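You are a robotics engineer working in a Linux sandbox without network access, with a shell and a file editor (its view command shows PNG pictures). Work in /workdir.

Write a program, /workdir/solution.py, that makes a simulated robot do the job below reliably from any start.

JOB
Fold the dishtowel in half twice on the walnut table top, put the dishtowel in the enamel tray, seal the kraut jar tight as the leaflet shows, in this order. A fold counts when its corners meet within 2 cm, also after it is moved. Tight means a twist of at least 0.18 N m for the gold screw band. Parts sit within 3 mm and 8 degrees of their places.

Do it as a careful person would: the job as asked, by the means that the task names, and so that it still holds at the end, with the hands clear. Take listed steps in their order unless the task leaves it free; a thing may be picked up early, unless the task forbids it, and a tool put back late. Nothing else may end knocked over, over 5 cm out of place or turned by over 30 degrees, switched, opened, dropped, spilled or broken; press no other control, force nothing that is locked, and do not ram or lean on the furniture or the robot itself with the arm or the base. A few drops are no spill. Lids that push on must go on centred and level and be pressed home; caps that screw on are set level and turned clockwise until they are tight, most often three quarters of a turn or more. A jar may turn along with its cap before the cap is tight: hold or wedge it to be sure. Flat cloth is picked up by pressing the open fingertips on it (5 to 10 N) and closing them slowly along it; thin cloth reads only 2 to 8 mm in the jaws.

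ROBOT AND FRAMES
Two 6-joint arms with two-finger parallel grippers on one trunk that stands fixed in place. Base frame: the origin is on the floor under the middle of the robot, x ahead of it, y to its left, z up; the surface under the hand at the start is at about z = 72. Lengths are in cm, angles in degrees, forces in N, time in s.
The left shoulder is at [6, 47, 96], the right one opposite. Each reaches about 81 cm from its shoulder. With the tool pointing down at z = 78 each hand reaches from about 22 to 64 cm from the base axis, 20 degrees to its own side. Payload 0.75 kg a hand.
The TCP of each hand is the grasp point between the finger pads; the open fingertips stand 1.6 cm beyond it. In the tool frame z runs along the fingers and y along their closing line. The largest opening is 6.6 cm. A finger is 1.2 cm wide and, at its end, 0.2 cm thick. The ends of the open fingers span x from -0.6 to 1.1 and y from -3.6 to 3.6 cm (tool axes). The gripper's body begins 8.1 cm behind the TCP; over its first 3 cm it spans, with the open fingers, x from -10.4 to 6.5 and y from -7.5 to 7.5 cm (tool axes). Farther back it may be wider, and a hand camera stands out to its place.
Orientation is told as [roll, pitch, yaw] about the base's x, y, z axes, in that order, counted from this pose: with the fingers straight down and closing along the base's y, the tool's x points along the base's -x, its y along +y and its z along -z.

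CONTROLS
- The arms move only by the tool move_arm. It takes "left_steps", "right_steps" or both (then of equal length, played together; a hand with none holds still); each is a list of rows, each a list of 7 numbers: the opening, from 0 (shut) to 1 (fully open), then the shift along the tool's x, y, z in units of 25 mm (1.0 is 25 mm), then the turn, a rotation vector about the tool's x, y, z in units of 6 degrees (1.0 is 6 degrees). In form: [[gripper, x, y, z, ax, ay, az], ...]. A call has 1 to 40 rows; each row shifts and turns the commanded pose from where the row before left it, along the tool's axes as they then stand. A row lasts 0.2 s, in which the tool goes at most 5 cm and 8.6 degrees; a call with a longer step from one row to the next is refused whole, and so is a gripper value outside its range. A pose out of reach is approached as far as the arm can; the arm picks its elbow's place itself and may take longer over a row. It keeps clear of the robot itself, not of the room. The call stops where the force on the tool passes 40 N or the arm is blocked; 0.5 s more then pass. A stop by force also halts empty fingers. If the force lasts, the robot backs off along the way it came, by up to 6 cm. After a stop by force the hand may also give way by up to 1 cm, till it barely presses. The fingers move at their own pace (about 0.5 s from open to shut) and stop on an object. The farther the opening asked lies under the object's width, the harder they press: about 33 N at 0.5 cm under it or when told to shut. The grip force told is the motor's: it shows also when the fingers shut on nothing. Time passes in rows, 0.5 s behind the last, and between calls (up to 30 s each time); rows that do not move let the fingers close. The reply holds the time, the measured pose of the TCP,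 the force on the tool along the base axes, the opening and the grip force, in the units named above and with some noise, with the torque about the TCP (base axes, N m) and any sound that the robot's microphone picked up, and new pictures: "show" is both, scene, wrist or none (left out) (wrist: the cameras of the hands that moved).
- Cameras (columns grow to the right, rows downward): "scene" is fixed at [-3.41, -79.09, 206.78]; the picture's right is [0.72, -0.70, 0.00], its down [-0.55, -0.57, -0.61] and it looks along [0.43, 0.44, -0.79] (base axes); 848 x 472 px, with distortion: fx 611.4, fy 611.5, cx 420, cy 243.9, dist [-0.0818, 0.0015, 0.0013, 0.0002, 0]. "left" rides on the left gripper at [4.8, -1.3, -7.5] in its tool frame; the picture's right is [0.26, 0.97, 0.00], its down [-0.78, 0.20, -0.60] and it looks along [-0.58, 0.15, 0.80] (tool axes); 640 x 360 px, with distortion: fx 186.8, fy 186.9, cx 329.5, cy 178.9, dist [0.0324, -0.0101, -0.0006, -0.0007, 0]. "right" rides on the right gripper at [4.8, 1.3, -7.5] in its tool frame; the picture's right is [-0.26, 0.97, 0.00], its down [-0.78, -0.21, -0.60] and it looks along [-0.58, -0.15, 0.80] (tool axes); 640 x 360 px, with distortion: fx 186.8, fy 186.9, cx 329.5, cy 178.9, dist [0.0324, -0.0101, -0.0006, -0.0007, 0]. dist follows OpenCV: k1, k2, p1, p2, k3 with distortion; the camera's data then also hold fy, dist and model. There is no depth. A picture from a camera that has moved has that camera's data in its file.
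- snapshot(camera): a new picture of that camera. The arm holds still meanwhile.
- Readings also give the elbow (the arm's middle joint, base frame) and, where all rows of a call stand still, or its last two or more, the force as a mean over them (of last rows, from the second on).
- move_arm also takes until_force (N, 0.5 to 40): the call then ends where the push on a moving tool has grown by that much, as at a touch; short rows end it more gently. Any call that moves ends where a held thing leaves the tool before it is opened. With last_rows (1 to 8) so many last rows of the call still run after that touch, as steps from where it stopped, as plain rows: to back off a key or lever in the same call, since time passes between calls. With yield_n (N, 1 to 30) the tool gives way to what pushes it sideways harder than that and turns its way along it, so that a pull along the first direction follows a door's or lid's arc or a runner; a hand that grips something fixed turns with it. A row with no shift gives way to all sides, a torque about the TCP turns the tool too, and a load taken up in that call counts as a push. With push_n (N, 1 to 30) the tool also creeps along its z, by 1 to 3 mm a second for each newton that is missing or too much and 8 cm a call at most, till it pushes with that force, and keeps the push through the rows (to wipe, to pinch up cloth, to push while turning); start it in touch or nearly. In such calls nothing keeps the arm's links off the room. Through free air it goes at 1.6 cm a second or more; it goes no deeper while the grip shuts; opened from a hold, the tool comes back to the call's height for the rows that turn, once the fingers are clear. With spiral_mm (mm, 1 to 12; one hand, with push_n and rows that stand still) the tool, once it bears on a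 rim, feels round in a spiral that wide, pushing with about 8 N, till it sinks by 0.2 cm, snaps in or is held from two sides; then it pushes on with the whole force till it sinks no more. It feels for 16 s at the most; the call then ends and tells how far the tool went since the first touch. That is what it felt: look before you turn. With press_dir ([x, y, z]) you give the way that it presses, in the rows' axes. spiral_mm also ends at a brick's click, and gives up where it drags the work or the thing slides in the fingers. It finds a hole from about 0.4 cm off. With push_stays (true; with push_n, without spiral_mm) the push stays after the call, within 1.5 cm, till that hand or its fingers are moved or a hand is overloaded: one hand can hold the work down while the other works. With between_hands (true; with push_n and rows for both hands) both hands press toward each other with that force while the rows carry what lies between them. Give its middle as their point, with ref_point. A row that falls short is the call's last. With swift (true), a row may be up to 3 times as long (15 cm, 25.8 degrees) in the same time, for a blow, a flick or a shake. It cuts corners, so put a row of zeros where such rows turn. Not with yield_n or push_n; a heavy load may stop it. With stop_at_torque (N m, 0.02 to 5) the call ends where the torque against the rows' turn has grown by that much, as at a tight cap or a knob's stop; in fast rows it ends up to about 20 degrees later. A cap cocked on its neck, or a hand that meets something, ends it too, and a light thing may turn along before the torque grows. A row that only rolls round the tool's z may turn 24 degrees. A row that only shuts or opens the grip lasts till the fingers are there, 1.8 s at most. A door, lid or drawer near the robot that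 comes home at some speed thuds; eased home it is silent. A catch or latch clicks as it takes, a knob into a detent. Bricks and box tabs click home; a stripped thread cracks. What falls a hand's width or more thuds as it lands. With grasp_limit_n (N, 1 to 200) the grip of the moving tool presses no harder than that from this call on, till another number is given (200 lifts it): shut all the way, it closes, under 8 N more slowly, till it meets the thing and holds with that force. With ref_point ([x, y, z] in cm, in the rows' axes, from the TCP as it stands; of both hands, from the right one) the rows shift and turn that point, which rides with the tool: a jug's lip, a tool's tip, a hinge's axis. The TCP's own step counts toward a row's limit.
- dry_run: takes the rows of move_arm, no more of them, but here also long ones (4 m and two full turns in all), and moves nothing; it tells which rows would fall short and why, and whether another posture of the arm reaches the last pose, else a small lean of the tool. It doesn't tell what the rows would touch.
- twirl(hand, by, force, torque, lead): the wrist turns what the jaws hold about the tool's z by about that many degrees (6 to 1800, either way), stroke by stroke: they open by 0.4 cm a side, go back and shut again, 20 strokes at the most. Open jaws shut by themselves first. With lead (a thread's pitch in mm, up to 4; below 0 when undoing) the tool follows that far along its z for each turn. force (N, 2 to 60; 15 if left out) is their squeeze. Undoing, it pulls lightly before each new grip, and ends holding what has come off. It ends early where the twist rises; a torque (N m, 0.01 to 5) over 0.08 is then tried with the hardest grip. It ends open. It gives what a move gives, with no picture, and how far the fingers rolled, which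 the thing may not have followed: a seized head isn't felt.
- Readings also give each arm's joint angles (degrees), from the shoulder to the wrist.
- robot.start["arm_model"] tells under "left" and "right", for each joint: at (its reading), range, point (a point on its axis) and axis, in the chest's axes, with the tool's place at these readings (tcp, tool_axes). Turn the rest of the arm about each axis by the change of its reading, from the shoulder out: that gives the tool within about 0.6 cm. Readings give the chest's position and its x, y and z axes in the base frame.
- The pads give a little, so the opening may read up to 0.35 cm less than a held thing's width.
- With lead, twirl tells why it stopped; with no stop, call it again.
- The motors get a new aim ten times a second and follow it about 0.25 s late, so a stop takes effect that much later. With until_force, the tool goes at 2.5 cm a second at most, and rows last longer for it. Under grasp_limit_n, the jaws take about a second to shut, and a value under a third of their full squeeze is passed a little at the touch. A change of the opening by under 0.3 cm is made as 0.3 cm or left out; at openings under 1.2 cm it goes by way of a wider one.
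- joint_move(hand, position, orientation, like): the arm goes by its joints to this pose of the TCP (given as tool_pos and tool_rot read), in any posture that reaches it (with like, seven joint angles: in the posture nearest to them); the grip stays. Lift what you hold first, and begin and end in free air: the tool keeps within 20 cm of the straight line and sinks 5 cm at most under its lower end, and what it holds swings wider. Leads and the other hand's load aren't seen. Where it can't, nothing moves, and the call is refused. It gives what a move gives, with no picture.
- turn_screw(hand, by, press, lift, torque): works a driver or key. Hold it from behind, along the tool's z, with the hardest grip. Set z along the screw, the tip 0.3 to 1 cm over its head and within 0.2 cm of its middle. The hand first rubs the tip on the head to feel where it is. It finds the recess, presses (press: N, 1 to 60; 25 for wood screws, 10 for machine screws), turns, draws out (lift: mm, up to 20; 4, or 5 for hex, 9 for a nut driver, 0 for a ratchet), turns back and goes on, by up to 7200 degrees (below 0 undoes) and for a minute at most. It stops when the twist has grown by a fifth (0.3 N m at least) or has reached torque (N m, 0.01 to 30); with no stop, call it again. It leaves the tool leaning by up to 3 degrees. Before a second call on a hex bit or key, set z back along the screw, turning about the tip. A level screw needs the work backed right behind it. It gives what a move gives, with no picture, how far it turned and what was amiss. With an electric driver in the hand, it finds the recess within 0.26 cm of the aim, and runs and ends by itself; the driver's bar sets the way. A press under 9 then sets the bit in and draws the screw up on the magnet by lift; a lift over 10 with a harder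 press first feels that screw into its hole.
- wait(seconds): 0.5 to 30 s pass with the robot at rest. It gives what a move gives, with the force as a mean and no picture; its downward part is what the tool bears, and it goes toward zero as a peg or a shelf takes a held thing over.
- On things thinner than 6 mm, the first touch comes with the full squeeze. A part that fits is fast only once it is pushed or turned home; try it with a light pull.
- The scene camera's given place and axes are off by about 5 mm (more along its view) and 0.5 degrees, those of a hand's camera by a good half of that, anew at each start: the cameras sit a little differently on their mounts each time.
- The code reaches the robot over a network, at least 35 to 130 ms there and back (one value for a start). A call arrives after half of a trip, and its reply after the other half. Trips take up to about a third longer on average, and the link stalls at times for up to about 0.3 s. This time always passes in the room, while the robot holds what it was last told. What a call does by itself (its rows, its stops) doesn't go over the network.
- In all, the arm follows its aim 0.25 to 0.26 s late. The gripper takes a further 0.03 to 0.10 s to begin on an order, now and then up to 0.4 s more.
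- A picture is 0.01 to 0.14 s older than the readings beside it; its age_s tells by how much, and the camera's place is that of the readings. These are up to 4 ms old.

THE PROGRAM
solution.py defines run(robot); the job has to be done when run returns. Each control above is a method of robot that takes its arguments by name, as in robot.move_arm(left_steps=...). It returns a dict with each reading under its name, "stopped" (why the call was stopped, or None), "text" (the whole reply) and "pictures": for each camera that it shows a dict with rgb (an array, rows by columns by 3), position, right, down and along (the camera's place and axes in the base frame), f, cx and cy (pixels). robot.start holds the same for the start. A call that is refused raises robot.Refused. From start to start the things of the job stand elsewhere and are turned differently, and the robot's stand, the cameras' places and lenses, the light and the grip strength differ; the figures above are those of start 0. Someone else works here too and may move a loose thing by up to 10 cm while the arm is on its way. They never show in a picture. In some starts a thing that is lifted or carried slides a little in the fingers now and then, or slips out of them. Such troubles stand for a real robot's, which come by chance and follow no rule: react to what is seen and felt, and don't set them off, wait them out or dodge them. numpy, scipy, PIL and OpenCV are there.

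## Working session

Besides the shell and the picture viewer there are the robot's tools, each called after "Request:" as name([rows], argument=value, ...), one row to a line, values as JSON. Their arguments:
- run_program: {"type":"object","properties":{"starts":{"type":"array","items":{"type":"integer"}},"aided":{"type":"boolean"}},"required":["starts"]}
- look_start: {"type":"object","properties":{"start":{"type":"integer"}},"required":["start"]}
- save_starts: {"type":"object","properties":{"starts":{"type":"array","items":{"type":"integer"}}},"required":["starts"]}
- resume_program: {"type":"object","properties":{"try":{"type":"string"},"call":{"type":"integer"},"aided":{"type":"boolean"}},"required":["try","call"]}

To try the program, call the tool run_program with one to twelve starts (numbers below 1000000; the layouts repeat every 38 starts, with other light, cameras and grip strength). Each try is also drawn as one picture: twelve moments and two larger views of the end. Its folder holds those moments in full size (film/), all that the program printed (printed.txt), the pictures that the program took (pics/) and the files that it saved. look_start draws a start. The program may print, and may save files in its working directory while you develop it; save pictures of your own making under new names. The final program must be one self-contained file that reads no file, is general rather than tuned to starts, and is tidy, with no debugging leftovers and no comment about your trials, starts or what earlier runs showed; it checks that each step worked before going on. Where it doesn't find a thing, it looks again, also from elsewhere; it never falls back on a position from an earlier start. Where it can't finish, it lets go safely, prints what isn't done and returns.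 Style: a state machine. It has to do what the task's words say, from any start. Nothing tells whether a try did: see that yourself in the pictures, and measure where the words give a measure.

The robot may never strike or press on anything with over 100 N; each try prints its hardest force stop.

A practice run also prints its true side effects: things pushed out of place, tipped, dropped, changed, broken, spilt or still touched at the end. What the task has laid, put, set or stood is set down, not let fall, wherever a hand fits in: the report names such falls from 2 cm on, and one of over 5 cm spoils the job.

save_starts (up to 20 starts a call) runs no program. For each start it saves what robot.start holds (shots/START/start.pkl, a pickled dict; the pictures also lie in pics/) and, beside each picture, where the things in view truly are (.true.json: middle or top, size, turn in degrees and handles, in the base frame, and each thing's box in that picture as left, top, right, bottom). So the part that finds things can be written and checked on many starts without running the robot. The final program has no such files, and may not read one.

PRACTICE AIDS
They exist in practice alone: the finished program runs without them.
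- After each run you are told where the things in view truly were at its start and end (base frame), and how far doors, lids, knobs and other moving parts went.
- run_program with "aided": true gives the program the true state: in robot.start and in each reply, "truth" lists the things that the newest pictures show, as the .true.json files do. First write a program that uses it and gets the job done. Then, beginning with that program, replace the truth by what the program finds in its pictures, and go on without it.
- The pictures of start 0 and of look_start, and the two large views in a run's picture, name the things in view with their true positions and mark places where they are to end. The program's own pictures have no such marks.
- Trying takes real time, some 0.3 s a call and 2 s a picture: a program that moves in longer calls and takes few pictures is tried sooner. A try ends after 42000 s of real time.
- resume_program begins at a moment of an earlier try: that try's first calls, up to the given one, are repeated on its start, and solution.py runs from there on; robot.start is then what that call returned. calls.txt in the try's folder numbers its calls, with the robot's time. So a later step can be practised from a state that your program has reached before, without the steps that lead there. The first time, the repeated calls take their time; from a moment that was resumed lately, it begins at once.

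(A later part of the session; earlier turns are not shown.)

View /workdir/v/a.png

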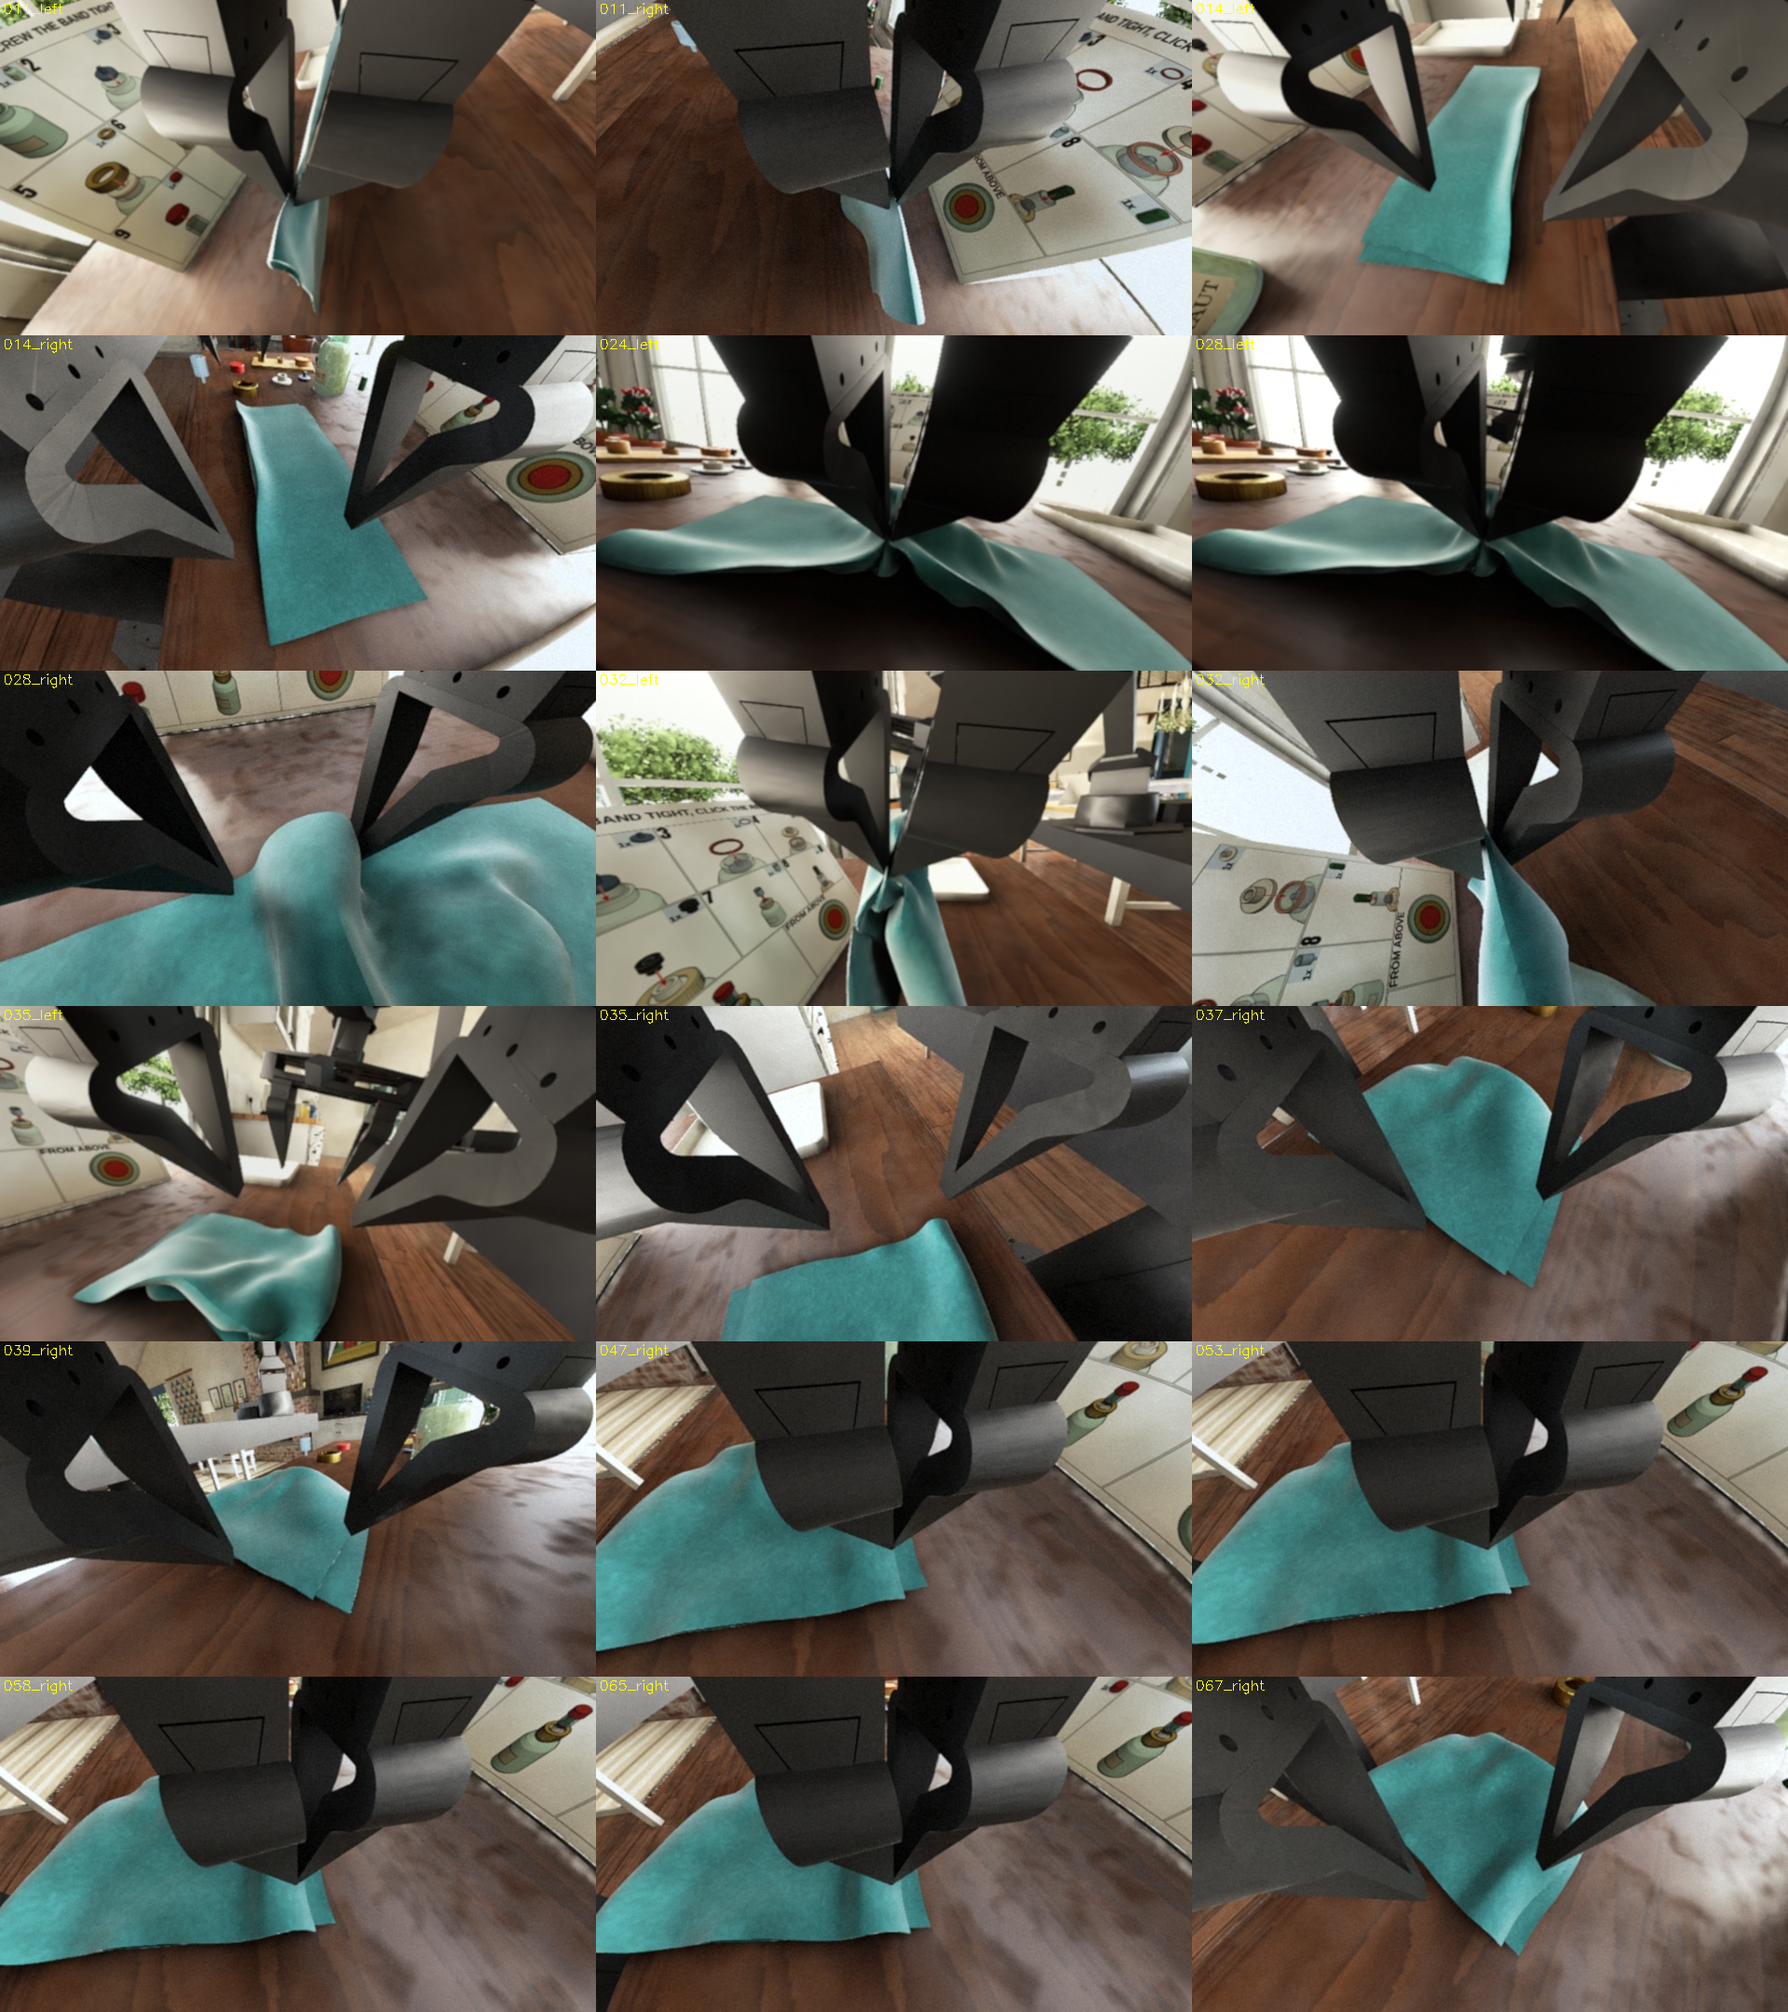

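```bash
cd /workdir; ls runs | sed 's/_start.*//' | uniq -c | tr '\n' ' '; echo; for f in dev/x1.py dev/x2.py dev/x3.py dev/x4.py dev/x5.py dev/x6.py; do echo "### $f"; cut -c1-260 $f; done
```

```text
      1 003       3 004       8 005       6 006       6 007       3 008       4 009       2 010       1 011       2 012       8 013       8 014       8 015       1 016       8 017       8 018       8 019      12 020       6 021       6 022       5 023      12 024      12 025 
### dev/x1.py
def experiment(tap):
    rig=new_rig(tap); cached_calibration(rig); rng=np.random.default_rng(0); L,R=rig.arms
    def err(a): return np.r_[(a.pose[0]-a.goal[0])*10, turn_of(a.pose[1]@a.goal[1].T)]
    base={L:np.array([42,14,88.]),R:np.array([42,-14,88.])}; ax={L:tool_axes(-40),R:tool_axes(40)}; E=[]
    for i,s in enumerate([0,3,3,3,1,1,1,.3,.3,.1]):
        rig.move({a:[(base[a]+rng.uniform(-s,s,3),ax[a])] for a in rig.arms},still=1,speed=7); e=[[err(a) for a in rig.arms]]
        for k in range(4):
            rig.move({a:[a.goal] for a in rig.arms},still=1); e.append([err(a) for a in rig.arms])
        e=np.array(e); log(s,norm(e[...,:3]).T.ravel()); E.append(e)
        rig.move({a:[(a.goal[0]-UP*.4,a.goal[1])] for a in rig.arms},still=1,speed=2); log('    down',err(L),err(R))
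    log(np.sqrt((np.array(E)**2).mean((0,2)))); log(L.band.T,R.band.T)
### dev/x2.py
def experiment(tap):
    rig=new_rig(tap); cached_calibration(rig); L,R=rig.arms
    base={L:np.array([42,14,88.]),R:np.array([42,-14,88.])}; ax={L:tool_axes(-40),R:tool_axes(40)}
    rig.move({a:[(base[a],ax[a])] for a in rig.arms},still=2)
    q0={a:a.q.copy() for a in rig.arms}
    f=lambda v,k=100:' '.join(f'{int(round(x*k)):d}' for x in v)
    def show(tag): log(tag,*[f"{f(a.q-q0[a])} F {f(a.force,1)} T {f(a.torque)}|" for a in rig.arms])
    def rows(tag,r,n):
        for i in range(n): rig.call('move_arm',left_steps=r,right_steps=r); show(tag)
    z=[1.,0,0,0,0,0,0]; show('at')
    rows('zero',[z]*3,6)
    for i in range(3): rig.call('wait',seconds=3); show('wait')
    rows('tiny',[[1.,0,0,1e-3,0,0,0],[1.,0,0,-1e-3,0,0,0],z,z],8)
    rows('zero',[z]*3,3)
    rows('1mm',[[1.,0,0,.04,0,0,0],[1.,0,0,-.04,0,0,0],z,z],8)
    rows('1cm',[[1.,0,0,.4,0,0,0],[1.,0,0,-.4,0,0,0],z,z],6)
### dev/x3.py
def experiment(tap):
    rig=new_rig(tap); cached_calibration(rig); L,R=rig.arms; rig.call('snapshot',camera='scene')
    C=corners(); C=C[np.argsort(-C[:,1])]; l=C[:2][np.argsort(C[:2,0])]; r=C[2:][np.argsort(C[2:,0])]
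    v=unit((l-r).mean(0)*[1,1,0]); u=np.cross(v,UP); hd=bearing(u); H={L:hd-90,R:hd+90}; A={a:tool_axes(H[a]) for a in H}
    kind,w0,F,par={3:('B',4,8,3),4:('B',5.5,8,5),5:('B',3,8,3),14:('B',4,13,6),6:('C',3,8,(2.,.5)),8:('C',4,8,(3.,.5)),10:('C',3,8,(2.,0)),13:('C',2.2,8,(1.3,0))}[START]
    cl('start',rig)
    if kind=='B':
        M={L:l.mean(0)-v*par,R:r.mean(0)+v*par}
        if not pinch(rig,{a:(M[a]-u*w0/2,u,H[a]) for a in M},w0,F): return
        go=lambda pts,**k: rig.move({a:[tip_pose(at_height(M[a]+u*x,TABLE+z),A[a]) for x,z in pts] for a in M},**k)
        go([(0,10),(5,16)],speed=10,show='scene'); cl('high',rig)
        go([(1,12),(-11,2.5),(-12.5,.6)],speed=8,show='both'); cl('laid',rig)
    else:
        ins,share=par; M={L:l[0]-v*6,R:r[0]+v*6}
        if not pinch(rig,{a:(M[a]+u*ins,-u,H[a]) for a in M},w0,F,t=.15,share=share): return
        go=lambda pts,**k: rig.move({a:[tip_pose(at_height(M[a]+u*x,TABLE+z),A[a]) for x,z in pts] for a in M},**k)
        go([(6,15),(8,27),(3,31)],speed=12,still=2,show='scene'); cl('high',rig)
        go([(7,27),(20,14)],speed=8,show='both'); cl('half',rig)
        C=corners(); far=C[np.argsort(C[:,2])[:2]]; xe=((far-M[L])@u).mean()
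        go([(xe+9,10),(xe+2,3),(xe+.7,.8)],speed=8,show='both'); cl('laid',rig)
    release(rig,rig.arms); cl('end',rig); log(spread())
### dev/x4.py
def experiment(tap):
    rig=new_rig(tap); cached_calibration(rig); L,R=rig.arms; rig.call('snapshot',camera='scene')
    kind,F={3:('A',10),14:('A',20),4:('B',12),5:('B',12),6:('B',8),8:('C',12),10:('C',12),13:('C',8)}[START]; w0=6.5
    if fold1(rig) is None: return
    l,r,u,v=frame(); c=(l+r).mean(0)/2; crease=c-u*14.3; p=crease+u*7; h=20.1-w0/2; end=p-v*14
    A=lean(R,[at_height(p,TABLE),at_height(p,TABLE+h+2.5)]+lay_path(end,-v,h),bearing(u))
    rig.move({L:[(np.array([35,38,97.]),tool_axes(-45))],R:[(at_height(p,90),A)]},show='both')
    at=lambda x,z,w=None:(*tip_pose(at_height(crease+u*x,TABLE+z),A),w)
    if kind!='A':
        if not pinch(rig,{R:(crease+u*2.5,A)},w0,F,base=.4,lift=2): return
        rig.move({R:[at(2.5,.8)]},speed=5,free=False)
    if kind=='B':
        rig.grip([R],2,4,w0); rig.move({R:[at(2.5,6)]},speed=8,show='both')
    if kind=='C':
        rig.grip([R],1.5,2.5); rig.move({R:[at(7,.9)]},speed=4,show='both',free=False)
        rig.grip([R],1.2,0,0); rig.move({R:[at(7,3)]},speed=6,show='both',free=False); cl('lift',rig,[R])
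    elif not pinch(rig,{R:(p,A)},w0,F if kind=='A' else 6,base=.4): return
    lay(rig,{R:(end,A)},-v,h,1.2)
    release(rig,[R]); cl('end2',rig); log(spread())
### dev/x5.py
def dry(rig,plans,n=1):
    """plans: arm -> list of poses; returns first problem text"""
    steps={}
    for a,poses in plans.items():
        p,R=a.command; rows=[]
        for P,Q in poses:
            rows.append([.5,*(R.T@(P-p)/2.5).tolist(),*(turn_of(R.T@Q)/6).tolist()]); p,R=P,Q
        steps[a.name+'_steps']=rows
    r=rig.call('dry_run',**steps); return r['text']
def experiment(tap):
    rig=new_rig(tap); L,R=rig.arms
    rig.move({L:[(np.array([38,25,92.]),tool_axes(0))],R:[(np.array([38,-25,92.]),tool_axes(0))]},still=1)
    for y in(0,-15,-30,-45):
        for h,t in((0,0),(0,25),(0,45),(90,0),(90,25),(170,0)):
            A=tool_axes(h,t); log('body',y,h,t,dry(rig,{R:[(np.array([34,y,84.]),A)]+[(np.array([x,y,73.8]),A) for x in range(34,10,-1)]})[:260].replace('\n',' '))
    for tn,tf,hf in((0,0,0),(20,0,0),(30,0,0),(40,0,0),(50,0,0),(50,10,0),(40,-10,0),(40,0,-170)):
        An,Af=tool_axes(0,tn),tool_axes(hf,tf)
        l=[(np.array([29,20,80.]),An),(np.array([29,-6,80.]),An)]; r=[(np.array([47,-22,84.]),Af),(np.array([47,-9,80.]),Af)]
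        for d in range(18,4,-1): l.append((np.array([29,-6-(d<18)*0,74.]),An)); r.append((np.array([29+d,-6 if d<16 else -9,74.]),Af))
        log('pair',tn,tf,hf,dry(rig,{L:l,R:r})[:500].replace('\n',' '))
    for t in(0,10,20,30,40):
        l=[];r=[]
        for d in range(24,2,-1): l.append((np.array([36,d/2,76.]),tool_axes(-90,t))); r.append((np.array([36,-d/2,76.]),tool_axes(90,t)))
        log('side',t,dry(rig,{L:l,R:r})[:500].replace('\n',' '))
### dev/x6.py
def fold2(rig,kind,F=13,w0=6.3,w1=5.5):
    L,R=rig.arms; l,r,u,v=frame(); c=(l+r).mean(0)/2; crease=c-u*14.3; hd=bearing(u)
    far,near=(L,R) if c[1]>-2 and L.reaches(*tip_pose(crease+u*13,tool_axes(hd))) else (R,L); side=1 if far is L else -1
    P={near:crease+u*2.3,far:crease+u*13}; A={near:tool_axes(hd,28),far:tool_axes(hd,0)}
    log('fold2',kind,far.name,P[near],P[far],[can(a,tip_pose(P[a],A[a])) for a in P])
    at=lambda a,z,w=None,y=0,push=0:(*tip_pose(at_height(P[a]+v*y,TABLE+z),A[a]),w,-UP*push)
    rig.move({a:[at(a,12,w0,14 if a is L else -14),at(a,8,w0)] for a in P},show='both')
    if kind=='G3':
        rig.move({a:[at(a,3.5)] for a in P})
        if not pinch(rig,{near:(P[near],A[near])},w0,F,base=.4,lift=4,hover=3): return
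    elif not pinch(rig,{a:(P[a],A[a]) for a in P},w0,F,base=.4,lift=3): return
    again=[far] if kind=='G1' else [far,near]
    rig.move({a:[at(a,1.3)] for a in ([near] if kind=='G3' else P)},speed=5,free=False)
    rig.grip(again,3,w1,show='both'); cl('opened',rig)
    rig.move({a:[at(a,.4),at(a,.4,push=2)] for a in again},speed=4,free=False,show='both'); rig.grip(again,3.5,1.5,0,0)
    if rig.stopped: rig.grip(again,0,0)
    rig.move({a:[at(a,3)] for a in P},speed=5,free=False,show='both'); cl('regrip',rig)
    h=17.5; mid=(P[near]+P[far])/2; dz=1. if kind=='G1' else 0
    grips={a:((P[a]-mid)*1.05+UP*(dz/2 if a is near else -dz/2),A[a]) for a in P}
    plan,dphi,d,end=carry_plan(grips,u,h,[side*t for t in(90,75,60,45)],np.array(TAP.T0))
    hang_and_lay(rig,grips,mid,plan,dphi,d,end,h)
    release(rig,rig.arms,w=3.5,d=d*(d[0]>0)); cl('end2',rig); log(spread())
    return d,end
def experiment(tap):
    rig=new_rig(tap); cached_calibration(rig); L,R=rig.arms; rig.call('snapshot',camera='scene'); tap.T0=corners().mean(0)
    kind={3:'G1',13:'G1',5:'G1',4:'G2',6:'G2',10:'G2',8:'G3',14:'G3'}[START]
    if fold1(rig) is None: return
    fold2(rig,kind)
    rig.move({L:[(np.array([30,40,100.]),tool_axes(-45))],R:[(np.array([30,-20,95.]),tool_axes(45,10))]},show='both')
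```

```bash
cd /workdir && for s in 3 13 5 4 6 10 8 14; do echo "== $s"; grep -vE "STOP" runs/019_start$s/log.txt | cut -c1-250 | sed 's/\[\([0-9]*\) t[0-9]*\]//' ; done | head -120
```

```text
== 3
 lean left 0
 lean right 0
 press l[45.5, 15.3, 73.6] w6.0 Fz12 r[45.5, -15.0, 73.6] w5.97 Fz9 | [[30.7, 20.8, 72.1], [30.7, -19.4, 72.1], [60.5, -20.4, 72.1], [60.4, 19.9, 72.1]] 72.2
 lift l[45.6, 15.3, 76.8] w0.24 Fz-8 r[45.6, -14.9, 76.9] w0.19 Fz-7 | [[33.6, 21.0, 72.1], [33.7, -19.3, 72.1], [57.7, -20.2, 72.1], [57.4, 20.0, 72.1]] 77.1
 high l[48.7, 15.4, 88.4] w0.24 Fz-2 r[48.8, -15.2, 88.7] w0.19 Fz-2 | [[49.3, 20.9, 73.9], [49.0, -19.1, 74.1], [49.6, -20.2, 74.1], [51.1, 19.3, 74.3]] 88.8
 mid l[38.9, 15.6, 82.0] w0.24 Fz-5 r[39.1, -15.2, 82.3] w0.19 Fz-5 | [[47.2, 21.1, 72.1], [47.1, -19.2, 72.1], [47.2, -20.2, 72.3], [47.3, 19.7, 72.3]] 82.2
 laid l[29.6, 15.7, 74.4] w0.22 Fz5 r[29.5, -15.1, 74.5] w0.19 Fz4 | [[42.3, 21.1, 72.1], [42.2, -19.1, 72.1], [42.3, -20.1, 72.3], [42.3, 19.7, 72.3]] 74.5
 end1 l[29.4, 15.9, 88.2] w6.59 Fz-8 r[29.6, -15.5, 88.5] w6.59 Fz-8 | [[42.3, 21.1, 72.1], [42.1, -19.1, 72.1], [42.2, -20.1, 72.3], [42.3, 19.8, 72.3]] 73.9
 [40.2 41.2  1.   1.3 38.9 39.9]
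 fold2 G1 left [30.23  0.47 72.2 ] [40.93  0.43 72.2 ] [True, True]
 press r[29.2, 0.5, 74.1] w6.26 Fz13 l[41.0, 0.5, 73.6] w6.3 Fz12 | [[40.3, 20.9, 72.1], [40.5, -19.1, 72.1], [40.2, -20.1, 72.2], [40.3, 19.2, 72.3]] 73.7
 lift r[29.5, 0.5, 77.9] w0.22 Fz-8 l[41.2, 0.1, 78.0] w0.37 Fz-7 | [[42.1, 17.0, 72.1], [40.7, -16.9, 72.1], [43.0, -14.5, 72.2], [42.2, 15.0, 72.3]] 78.5
 opened l[41.2, 0.2, 75.4] w5.47 Fz3 r[29.5, 0.8, 75.7] w0.22 Fz5 | [[42.2, 17.2, 72.1], [40.7, -16.9, 72.1], [43.0, -14.5, 72.2], [42.3, 15.2, 72.3]] 76.5
 regrip l[41.2, 0.0, 77.6] w0.38 Fz-7 r[29.6, 0.4, 77.4] w0.22 Fz-7 | [[43.2, 15.7, 72.1], [41.2, -16.1, 72.1], [43.4, -13.6, 72.2], [43.1, 14.2, 72.3]] 79.2
 carry 90 [-1.  0.  0.] [30.  4.  0.] 15
 high l[54.0, 9.5, 92.9] w0.38 Fz-2 r[53.8, -2.5, 94.0] w0.22 Fz-4 | [[55.0, 8.5, 73.8], [56.1, 5.7, 74.5], [57.1, 5.8, 74.9], [54.0, 7.6, 74.9]] 94.8
 mid l[44.2, 9.5, 86.6] w0.38 Fz-3 r[44.0, -2.3, 87.9] w0.22 Fz-4 | [[51.8, 7.8, 72.1], [51.5, 5.3, 72.2], [52.3, 5.8, 72.3], [48.8, 6.8, 72.1]] 88.6
 laid l[30.5, 9.5, 74.9] w0.37 Fz5 r[29.9, -2.4, 76.0] w0.22 Fz5 | [[46.8, 7.6, 72.1], [46.5, 5.1, 72.2], [47.1, 5.7, 72.4], [44.4, 6.7, 72.1]] 76.8
 end2 l[29.9, 9.7, 88.9] w6.56 Fz-7 r[30.1, -2.2, 90.4] w6.59 Fz-7 | [[46.8, 7.6, 72.1], [46.5, 5.0, 72.2], [47.1, 5.6, 72.4], [44.4, 6.7, 72.1]] 76.4
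 [2.6 2.  0.8 2.6 2.7 2.9]
== 13
 lean left 0
 lean right 0
 press l[40.4, 10.5, 73.6] w6.01 Fz10 r[40.6, -19.9, 73.6] w6.01 Fz6 | [[25.7, 15.8, 72.1], [25.8, -24.4, 72.1], [55.5, -25.4, 72.1], [55.4, 14.9, 72.1]] 72.2
 lift l[40.6, 10.4, 76.9] w0.21 Fz-7 r[40.6, -19.9, 76.7] w0.21 Fz-7 | [[28.5, 15.9, 72.1], [28.5, -24.3, 72.1], [52.3, -25.3, 72.1], [52.0, 14.9, 72.1]] 77.3
 high l[48.8, 10.5, 88.3] w0.21 Fz-1 r[48.9, -20.2, 88.2] w0.21 Fz0 | [[49.2, 15.7, 74.0], [50.2, -23.8, 73.7], [50.8, -25.3, 74.2], [51.9, 14.4, 74.6]] 88.5
 mid l[39.1, 10.7, 82.1] w0.21 Fz-5 r[39.1, -20.1, 82.1] w0.21 Fz-4 | [[45.4, 15.7, 72.1], [46.4, -24.0, 72.1], [46.9, -25.3, 72.2], [46.1, 14.6, 72.2]] 82.4
 laid l[29.7, 10.7, 74.5] w0.21 Fz4 r[29.6, -20.1, 74.6] w0.21 Fz5 | [[42.1, 15.8, 72.1], [41.8, -24.2, 72.1], [42.1, -25.2, 72.3], [42.2, 14.6, 72.2]] 74.9
 end1 l[29.5, 10.9, 88.3] w6.59 Fz-7 r[29.6, -20.5, 88.4] w6.59 Fz-8 | [[41.9, 15.8, 72.1], [41.7, -24.3, 72.1], [41.9, -25.4, 72.3], [42.0, 14.5, 72.2]] 73.9
 [40.1 41.2  1.1  1.3 38.8 39.9]
 fold2 G1 right [29.88 -4.81 72.17] [40.58 -4.85 72.17] [True, True]
 press l[29.3, -4.8, 74.0] w6.28 Fz12 r[40.4, -5.0, 73.7] w6.3 Fz12 | [[41.0, 15.6, 72.1], [40.5, -24.2, 72.1], [40.7, -25.3, 72.3], [40.8, 14.2, 72.3]] 73.7
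 lift l[29.3, -4.8, 78.0] w0.21 Fz-7 r[40.5, -4.7, 77.7] w0.34 Fz-6 | [[41.3, 12.5, 72.1], [41.2, -21.6, 72.1], [43.8, -20.2, 72.1], [41.6, 10.6, 72.2]] 79.6
 opened l[29.2, -5.0, 75.8] w0.21 Fz5 r[40.4, -4.7, 75.3] w5.52 Fz0 | [[41.4, 12.5, 72.1], [41.3, -21.5, 72.1], [43.9, -20.0, 72.1], [41.6, 10.5, 72.2]] 76.6
 regrip l[29.2, -4.9, 77.6] w0.21 Fz-8 r[40.6, -4.8, 77.1] w0.38 Fz-7 | [[41.9, 11.2, 72.1], [41.5, -20.9, 72.1], [44.0, -19.4, 72.1], [42.2, 9.3, 72.2]] 78.5
 carry -90 [-1.  0. -0.] [28. -8.  0.] 15
 high l[52.0, -1.9, 94.1] w0.21 Fz-5 r[51.8, -13.6, 93.0] w0.36 Fz4 | [[53.3, -13.2, 73.6], [51.2, -13.2, 74.2], [51.1, -12.7, 74.6], [53.4, -13.7, 75.9]] 94.9
 mid l[42.1, -1.8, 88.2] w0.21 Fz-2 r[42.0, -13.5, 86.7] w0.36 Fz-2 | [[51.4, -12.4, 72.1], [48.0, -12.3, 72.1], [47.5, -12.1, 72.1], [50.1, -13.1, 73.3]] 88.9
 laid l[28.0, -1.8, 76.3] w0.21 Fz4 r[28.3, -13.4, 75.0] w0.36 Fz6 | [[45.0, -13.3, 72.3], [43.9, -12.3, 72.2], [42.8, -12.8, 72.1], [43.1, -13.7, 72.5]] 76.7
 end2 l[28.1, -1.6, 90.2] w6.59 Fz-7 r[28.0, -13.6, 88.7] w6.59 Fz-8 | [[45.0, -13.3, 72.3], [43.9, -12.4, 72.2], [42.9, -12.8, 72.1], [43.2, -13.7, 72.6]] 76.2
 [1.4 2.2 1.1 1.8 1.5 0.9]
== 5
 lean left 0
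 lean right 0
 press l[43.2, 15.2, 73.9] w6.0 Fz10 r[44.3, -15.0, 73.9] w5.96 Fz13 | [[28.2, 20.1, 72.1], [29.8, -20.1, 72.1], [59.5, -19.8, 72.1], [57.7, 20.3, 72.1]] 72.2
 lift l[43.2, 15.1, 76.9] w0.2 Fz-6 r[44.4, -14.9, 76.8] w0.2 Fz-8 | [[31.4, 20.1, 72.1], [33.5, -19.6, 72.1], [57.1, -20.4, 72.1], [55.2, 19.8, 72.1]] 76.8
 high l[49.0, 15.5, 88.3] w0.2 Fz0 r[48.7, -15.2, 88.2] w0.18 Fz2 | [[50.9, 20.9, 73.7], [43.8, -13.9, 74.3], [50.5, -21.4, 75.5], [52.3, 18.5, 73.8]] 88.2
 mid l[39.2, 15.6, 82.1] w0.2 Fz-3 r[39.1, -15.1, 82.1] w0.18 Fz-4 | [[47.6, 20.9, 72.1], [41.4, -16.0, 72.1], [46.8, -21.4, 72.1], [48.9, 18.7, 72.1]] 82.0
 laid l[29.7, 15.8, 74.6] w0.2 Fz5 r[29.7, -15.1, 74.6] w0.18 Fz5 | [[42.5, 21.0, 72.1], [41.0, -18.3, 72.1], [42.5, -20.9, 72.1], [43.0, 18.7, 72.2]] 74.4
 end1 l[29.5, 15.7, 88.3] w6.6 Fz-7 r[29.5, -15.6, 88.3] w6.6 Fz-8 | [[42.3, 21.0, 72.1], [41.4, -18.5, 72.1], [42.8, -20.9, 72.1], [42.8, 18.8, 72.2]] 73.8
 [39.5 41.9  2.8  2.3 37.3 39.7]
 fold2 G1 right [30.33  0.24 72.12] [41.03  0.11 72.12] [True, False]
 press l[29.6, 0.2, 74.2] w6.28 Fz14 r[41.0, 0.1, 73.9] w6.28 Fz11 | [[41.1, 20.9, 72.1], [41.2, -18.5, 72.1], [41.9, -20.9, 72.1], [41.6, 18.7, 72.2]] 73.9
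 lift l[29.6, 0.1, 77.9] w0.2 Fz-9 r[41.0, 0.3, 77.7] w1.0 Fz-7 | [[41.4, 18.4, 72.1], [41.7, -16.3, 72.1], [42.0, -17.5, 72.3], [41.9, 16.5, 72.2]] 78.2
 opened l[29.7, 0.0, 75.7] w0.2 Fz6 r[41.3, 0.4, 75.0] w5.52 Fz2 | [[41.4, 18.5, 72.1], [41.7, -16.2, 72.1], [42.0, -17.4, 72.2], [41.9, 16.6, 72.2]] 76.3
 regrip l[29.6, 0.2, 77.4] w0.2 Fz-7 r[40.9, 0.1, 77.1] w0.28 Fz-8 | [[42.3, 17.5, 72.1], [42.1, -15.8, 72.1], [43.0, -16.1, 72.3], [43.5, 14.1, 72.2]] 78.5
 carry -90 [-1.    0.01 -0.  ] [28. -6.  0.] 15
 high l[52.0, 0.0, 93.2] w0.22 Fz-3 r[51.8, -11.7, 93.1] w0.24 Fz2 | [[48.0, 6.7, 72.1], [48.2, 1.1, 72.1], [51.6, -12.4, 74.7], [53.1, -11.2, 76.3]] 94.5
 mid l[42.0, 0.2, 87.1] w0.22 Fz-3 r[42.0, -11.6, 86.6] w0.24 Fz-3 | [[46.1, 10.1, 72.1], [47.8, 1.2, 72.1], [47.6, -12.6, 72.1], [47.4, -11.6, 72.3]] 88.1
 laid l[28.3, 0.6, 75.3] w0.22 Fz5 r[28.2, -11.4, 74.9] w0.24 Fz3 | [[45.4, 11.6, 72.8], [45.4, 1.6, 72.1], [42.5, -13.9, 72.1], [42.6, -13.0, 72.3]] 76.5
 end2 l[28.1, 0.6, 89.2] w6.56 Fz-7 r[28.1, -11.6, 89.1] w6.56 Fz-7 | [[45.5, 11.7, 72.2], [44.7, 0.9, 72.2], [42.5, -14.0, 72.1], [42.7, -13.2, 72.3]] 75.9
 [10.8 25.9 15.1 25.1 14.2  0.8]
== 4
 lean left 0
 lean right 0
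 press l[45.6, 15.5, 73.9] w5.99 Fz13 r[45.6, -14.8, 73.8] w5.99 Fz12 | [[30.8, 20.8, 72.1], [30.8, -19.4, 72.1], [60.5, -20.4, 72.1], [60.4, 19.9, 72.1]] 72.2
 lift l[45.5, 15.5, 76.6] w0.23 Fz-7 r[45.6, -14.9, 76.9] w0.21 Fz-7 | [[33.4, 20.6, 72.1], [33.8, -19.6, 72.1], [57.8, -20.4, 72.1], [57.3, 19.8, 72.1]] 76.9
 high l[49.0, 15.5, 88.6] w0.23 Fz-2 r[48.9, -15.1, 88.6] w0.21 Fz-2 | [[48.7, 20.6, 74.0], [49.6, -18.8, 73.7], [50.3, -20.5, 74.2], [51.6, 19.1, 74.3]] 88.6
 mid l[39.4, 15.5, 82.2] w0.23 Fz-5 r[39.0, -15.2, 82.1] w0.21 Fz-4 | [[47.4, 20.5, 72.1], [47.5, -19.4, 72.1], [47.5, -20.7, 72.2], [47.5, 19.5, 72.2]] 82.1
 laid l[29.8, 15.7, 74.5] w0.23 Fz4 r[29.6, -15.1, 74.6] w0.21 Fz6 | [[42.4, 20.7, 72.1], [42.3, -19.2, 72.1], [42.4, -20.5, 72.2], [42.6, 19.4, 72.2]] 74.7
 end1 l[29.6, 15.8, 88.2] w6.55 Fz-8 r[29.7, -15.3, 88.6] w6.59 Fz-7 | [[42.4, 20.6, 72.1], [42.2, -19.3, 72.1], [42.2, -20.6, 72.2], [42.6, 19.3, 72.2]] 73.9
 [39.9 41.2  1.3  1.3 38.6 39.9]
 fold2 G2 right [30.35  0.09 72.15] [41.05  0.01 72.15] [True, False]
 press l[29.6, 0.2, 74.1] w6.14 Fz13 r[41.0, -0.1, 73.9] w6.31 Fz14 | [[41.2, 20.2, 72.1], [40.6, -19.5, 72.1], [40.5, -20.7, 72.2], [41.2, 18.8, 72.3]] 73.6
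 lift l[29.5, -0.0, 77.9] w0.29 Fz-8 r[41.3, 0.3, 78.1] w1.03 Fz-5 | [[41.3, 17.7, 72.1], [40.9, -16.9, 72.1], [41.0, -17.7, 72.3], [41.5, 16.0, 72.2]] 78.4
 opened l[29.6, -0.0, 75.5] w5.47 Fz5 r[41.1, 0.1, 75.4] w5.53 Fz-0 | [[41.6, 17.9, 72.1], [40.9, -17.1, 72.1], [41.1, -17.8, 72.3], [41.8, 16.1, 72.2]] 76.2
 regrip l[29.6, -0.1, 77.5] w0.68 Fz-7 r[41.1, 0.1, 77.3] w0.34 Fz-7 | [[41.5, 16.2, 72.1], [41.7, -15.7, 72.1], [42.3, -16.0, 72.3], [41.8, 14.3, 72.2]] 78.8
 carry -90 [-1.    0.01 -0.  ] [30. -4.  0.] 15
 high l[54.0, 2.1, 93.2] w0.29 Fz-4 r[53.9, -9.7, 91.5] w0.3 Fz1 | [[55.1, -6.8, 72.1], [54.9, -6.9, 72.6], [54.4, -7.4, 73.3], [56.4, -7.5, 74.3]] 94.4
 mid l[44.2, 2.2, 87.4] w0.29 Fz-3 r[44.1, -9.7, 87.3] w0.3 Fz-2 | [[51.4, -9.7, 72.1], [51.0, -8.9, 72.1], [50.1, -9.4, 72.1], [52.9, -9.9, 72.9]] 88.8
 laid l[30.1, 2.2, 75.7] w0.29 Fz5 r[30.3, -9.4, 75.6] w0.3 Fz6 | [[46.6, -8.5, 72.1], [45.2, -7.4, 72.1], [44.7, -8.0, 72.1], [44.8, -8.9, 72.5]] 77.1
 end2 l[30.0, 2.4, 89.6] w6.57 Fz-9 r[30.0, -9.7, 89.3] w6.59 Fz-7 | [[46.8, -8.7, 72.1], [45.4, -7.5, 72.1], [44.9, -8.1, 72.1], [45.1, -9.0, 72.5]] 75.2
 [1.8 2.  0.8 1.7 1.5 0.9]
== 6
 lean left 0
 lean right 0
 press l[46.1, 9.6, 73.8] w6.0 Fz12 r[47.2, -20.6, 73.8] w5.97 Fz12 | [[30.9, 14.4, 72.1], [32.6, -25.9, 72.1], [62.2, -25.6, 72.1], [60.4, 14.6, 72.1]] 72.2
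 lift l[45.9, 9.6, 76.8] w0.2 Fz-6 r[47.0, -20.7, 76.7] w0.2 Fz-7 | [[33.7, 14.6, 72.1], [35.1, -25.6, 72.1], [59.5, -25.7, 72.1], [57.3, 14.4, 72.1]] 76.8
 high l[49.4, 9.6, 88.7] w0.2 Fz-1 r[49.4, -21.0, 88.6] w0.2 Fz-2 | [[48.5, 14.9, 74.5], [49.6, -24.8, 73.7], [50.5, -26.2, 74.1], [51.9, 13.0, 74.4]] 88.8
 mid l[39.6, 9.8, 82.2] w0.2 Fz-4 r[39.5, -20.9, 82.2] w0.2 Fz-5 | [[44.8, 15.3, 72.1], [47.8, -24.9, 72.1], [48.0, -26.2, 72.2], [47.4, 13.6, 72.1]] 82.3
 laid l[30.4, 9.8, 74.7] w0.23 Fz8 r[30.1, -20.8, 74.6] w0.2 Fz4 | [[40.8, 15.4, 72.1], [42.8, -24.8, 72.1], [43.0, -26.2, 72.2], [42.7, 13.7, 72.1]] 74.8
 end1 l[30.0, 10.0, 88.3] w6.6 Fz-6 r[30.2, -21.4, 88.4] w6.58 Fz-8 | [[41.2, 15.5, 72.1], [42.8, -24.7, 72.1], [42.9, -26.1, 72.2], [43.0, 13.7, 72.1]] 74.1
 [40.2 41.6  1.4  2.5 38.4 39.8]
 fold2 G2 right [30.48 -5.62 72.12] [41.18 -5.42 72.12] [True, True]
 press l[29.7, -5.4, 74.1] w6.3 Fz15 r[41.2, -5.5, 73.9] w6.28 Fz16 | [[41.2, 15.5, 72.1], [42.6, -24.7, 72.1], [42.8, -26.1, 72.2], [43.0, 13.8, 72.1]] 74.2
 lift l[29.9, -5.9, 78.1] w0.57 Fz-6 r[41.3, -5.2, 77.6] w0.9 Fz-8 | [[40.0, 12.1, 72.1], [42.6, -21.7, 72.1], [43.2, -22.6, 72.3], [41.8, 10.4, 72.1]] 78.4
 opened l[29.8, -5.8, 75.7] w5.47 Fz0 r[41.4, -5.3, 75.4] w5.5 Fz-1 | [[40.1, 12.1, 72.1], [42.6, -21.7, 72.1], [43.2, -22.7, 72.3], [41.8, 10.5, 72.1]] 75.9
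 regrip l[29.7, -5.9, 77.7] w0.35 Fz-8 r[41.3, -5.2, 77.5] w0.9 Fz-4 | [[40.1, 11.3, 72.1], [41.8, -20.6, 72.1], [42.3, -21.6, 72.3], [42.0, 9.5, 72.1]] 78.9
 carry -90 [-1.   -0.02  0.  ] [30. -6.  0.] 15
 high l[53.8, 0.8, 93.3] w0.35 Fz-4 r[54.2, -11.1, 93.5] w0.85 Fz-4 | [[53.6, -5.2, 72.1], [53.7, -5.1, 72.5], [53.2, -11.1, 74.3], [56.0, -13.3, 76.3]] 94.5
 mid l[44.1, 0.5, 87.6] w0.35 Fz-2 r[44.3, -11.2, 87.2] w0.85 Fz-2 | [[54.9, -7.1, 72.1], [53.0, -5.9, 72.1], [48.4, -10.4, 72.1], [51.0, -12.9, 72.1]] 88.7
 laid l[30.2, 0.1, 75.9] w0.35 Fz6 r[30.3, -11.6, 75.3] w0.85 Fz4 | [[49.2, -6.0, 72.1], [47.3, -5.1, 72.1], [45.3, -10.9, 72.1], [45.7, -13.1, 72.1]] 77.1
 end2 l[29.7, 0.5, 89.7] w6.6 Fz-8 r[30.1, -11.6, 89.2] w6.6 Fz-8 | [[49.2, -6.0, 72.1], [47.4, -5.1, 72.1], [45.3, -10.9, 72.1], [45.7, -13.1, 72.1]] 76.5
 [2.  6.3 6.2 7.9 8.2 2.2]
== 10
 lean left 20
 Traceback (most recent call last):
  File "solution.py", line 572, in run
    try: experiment(TAP)
         ~~~~~~~~~~^^^^^
  File "solution.py", line 675, in experiment
    if fold1(rig) is None: return
       ~~~~~^^^^^
  File "solution.py", line 631, in fold1
    else: raise Trouble('no reach')
          ^^^^^^^^^^^^^^^^^^^^^^^^^
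<run_path>.Trouble: no reach

== 8
```

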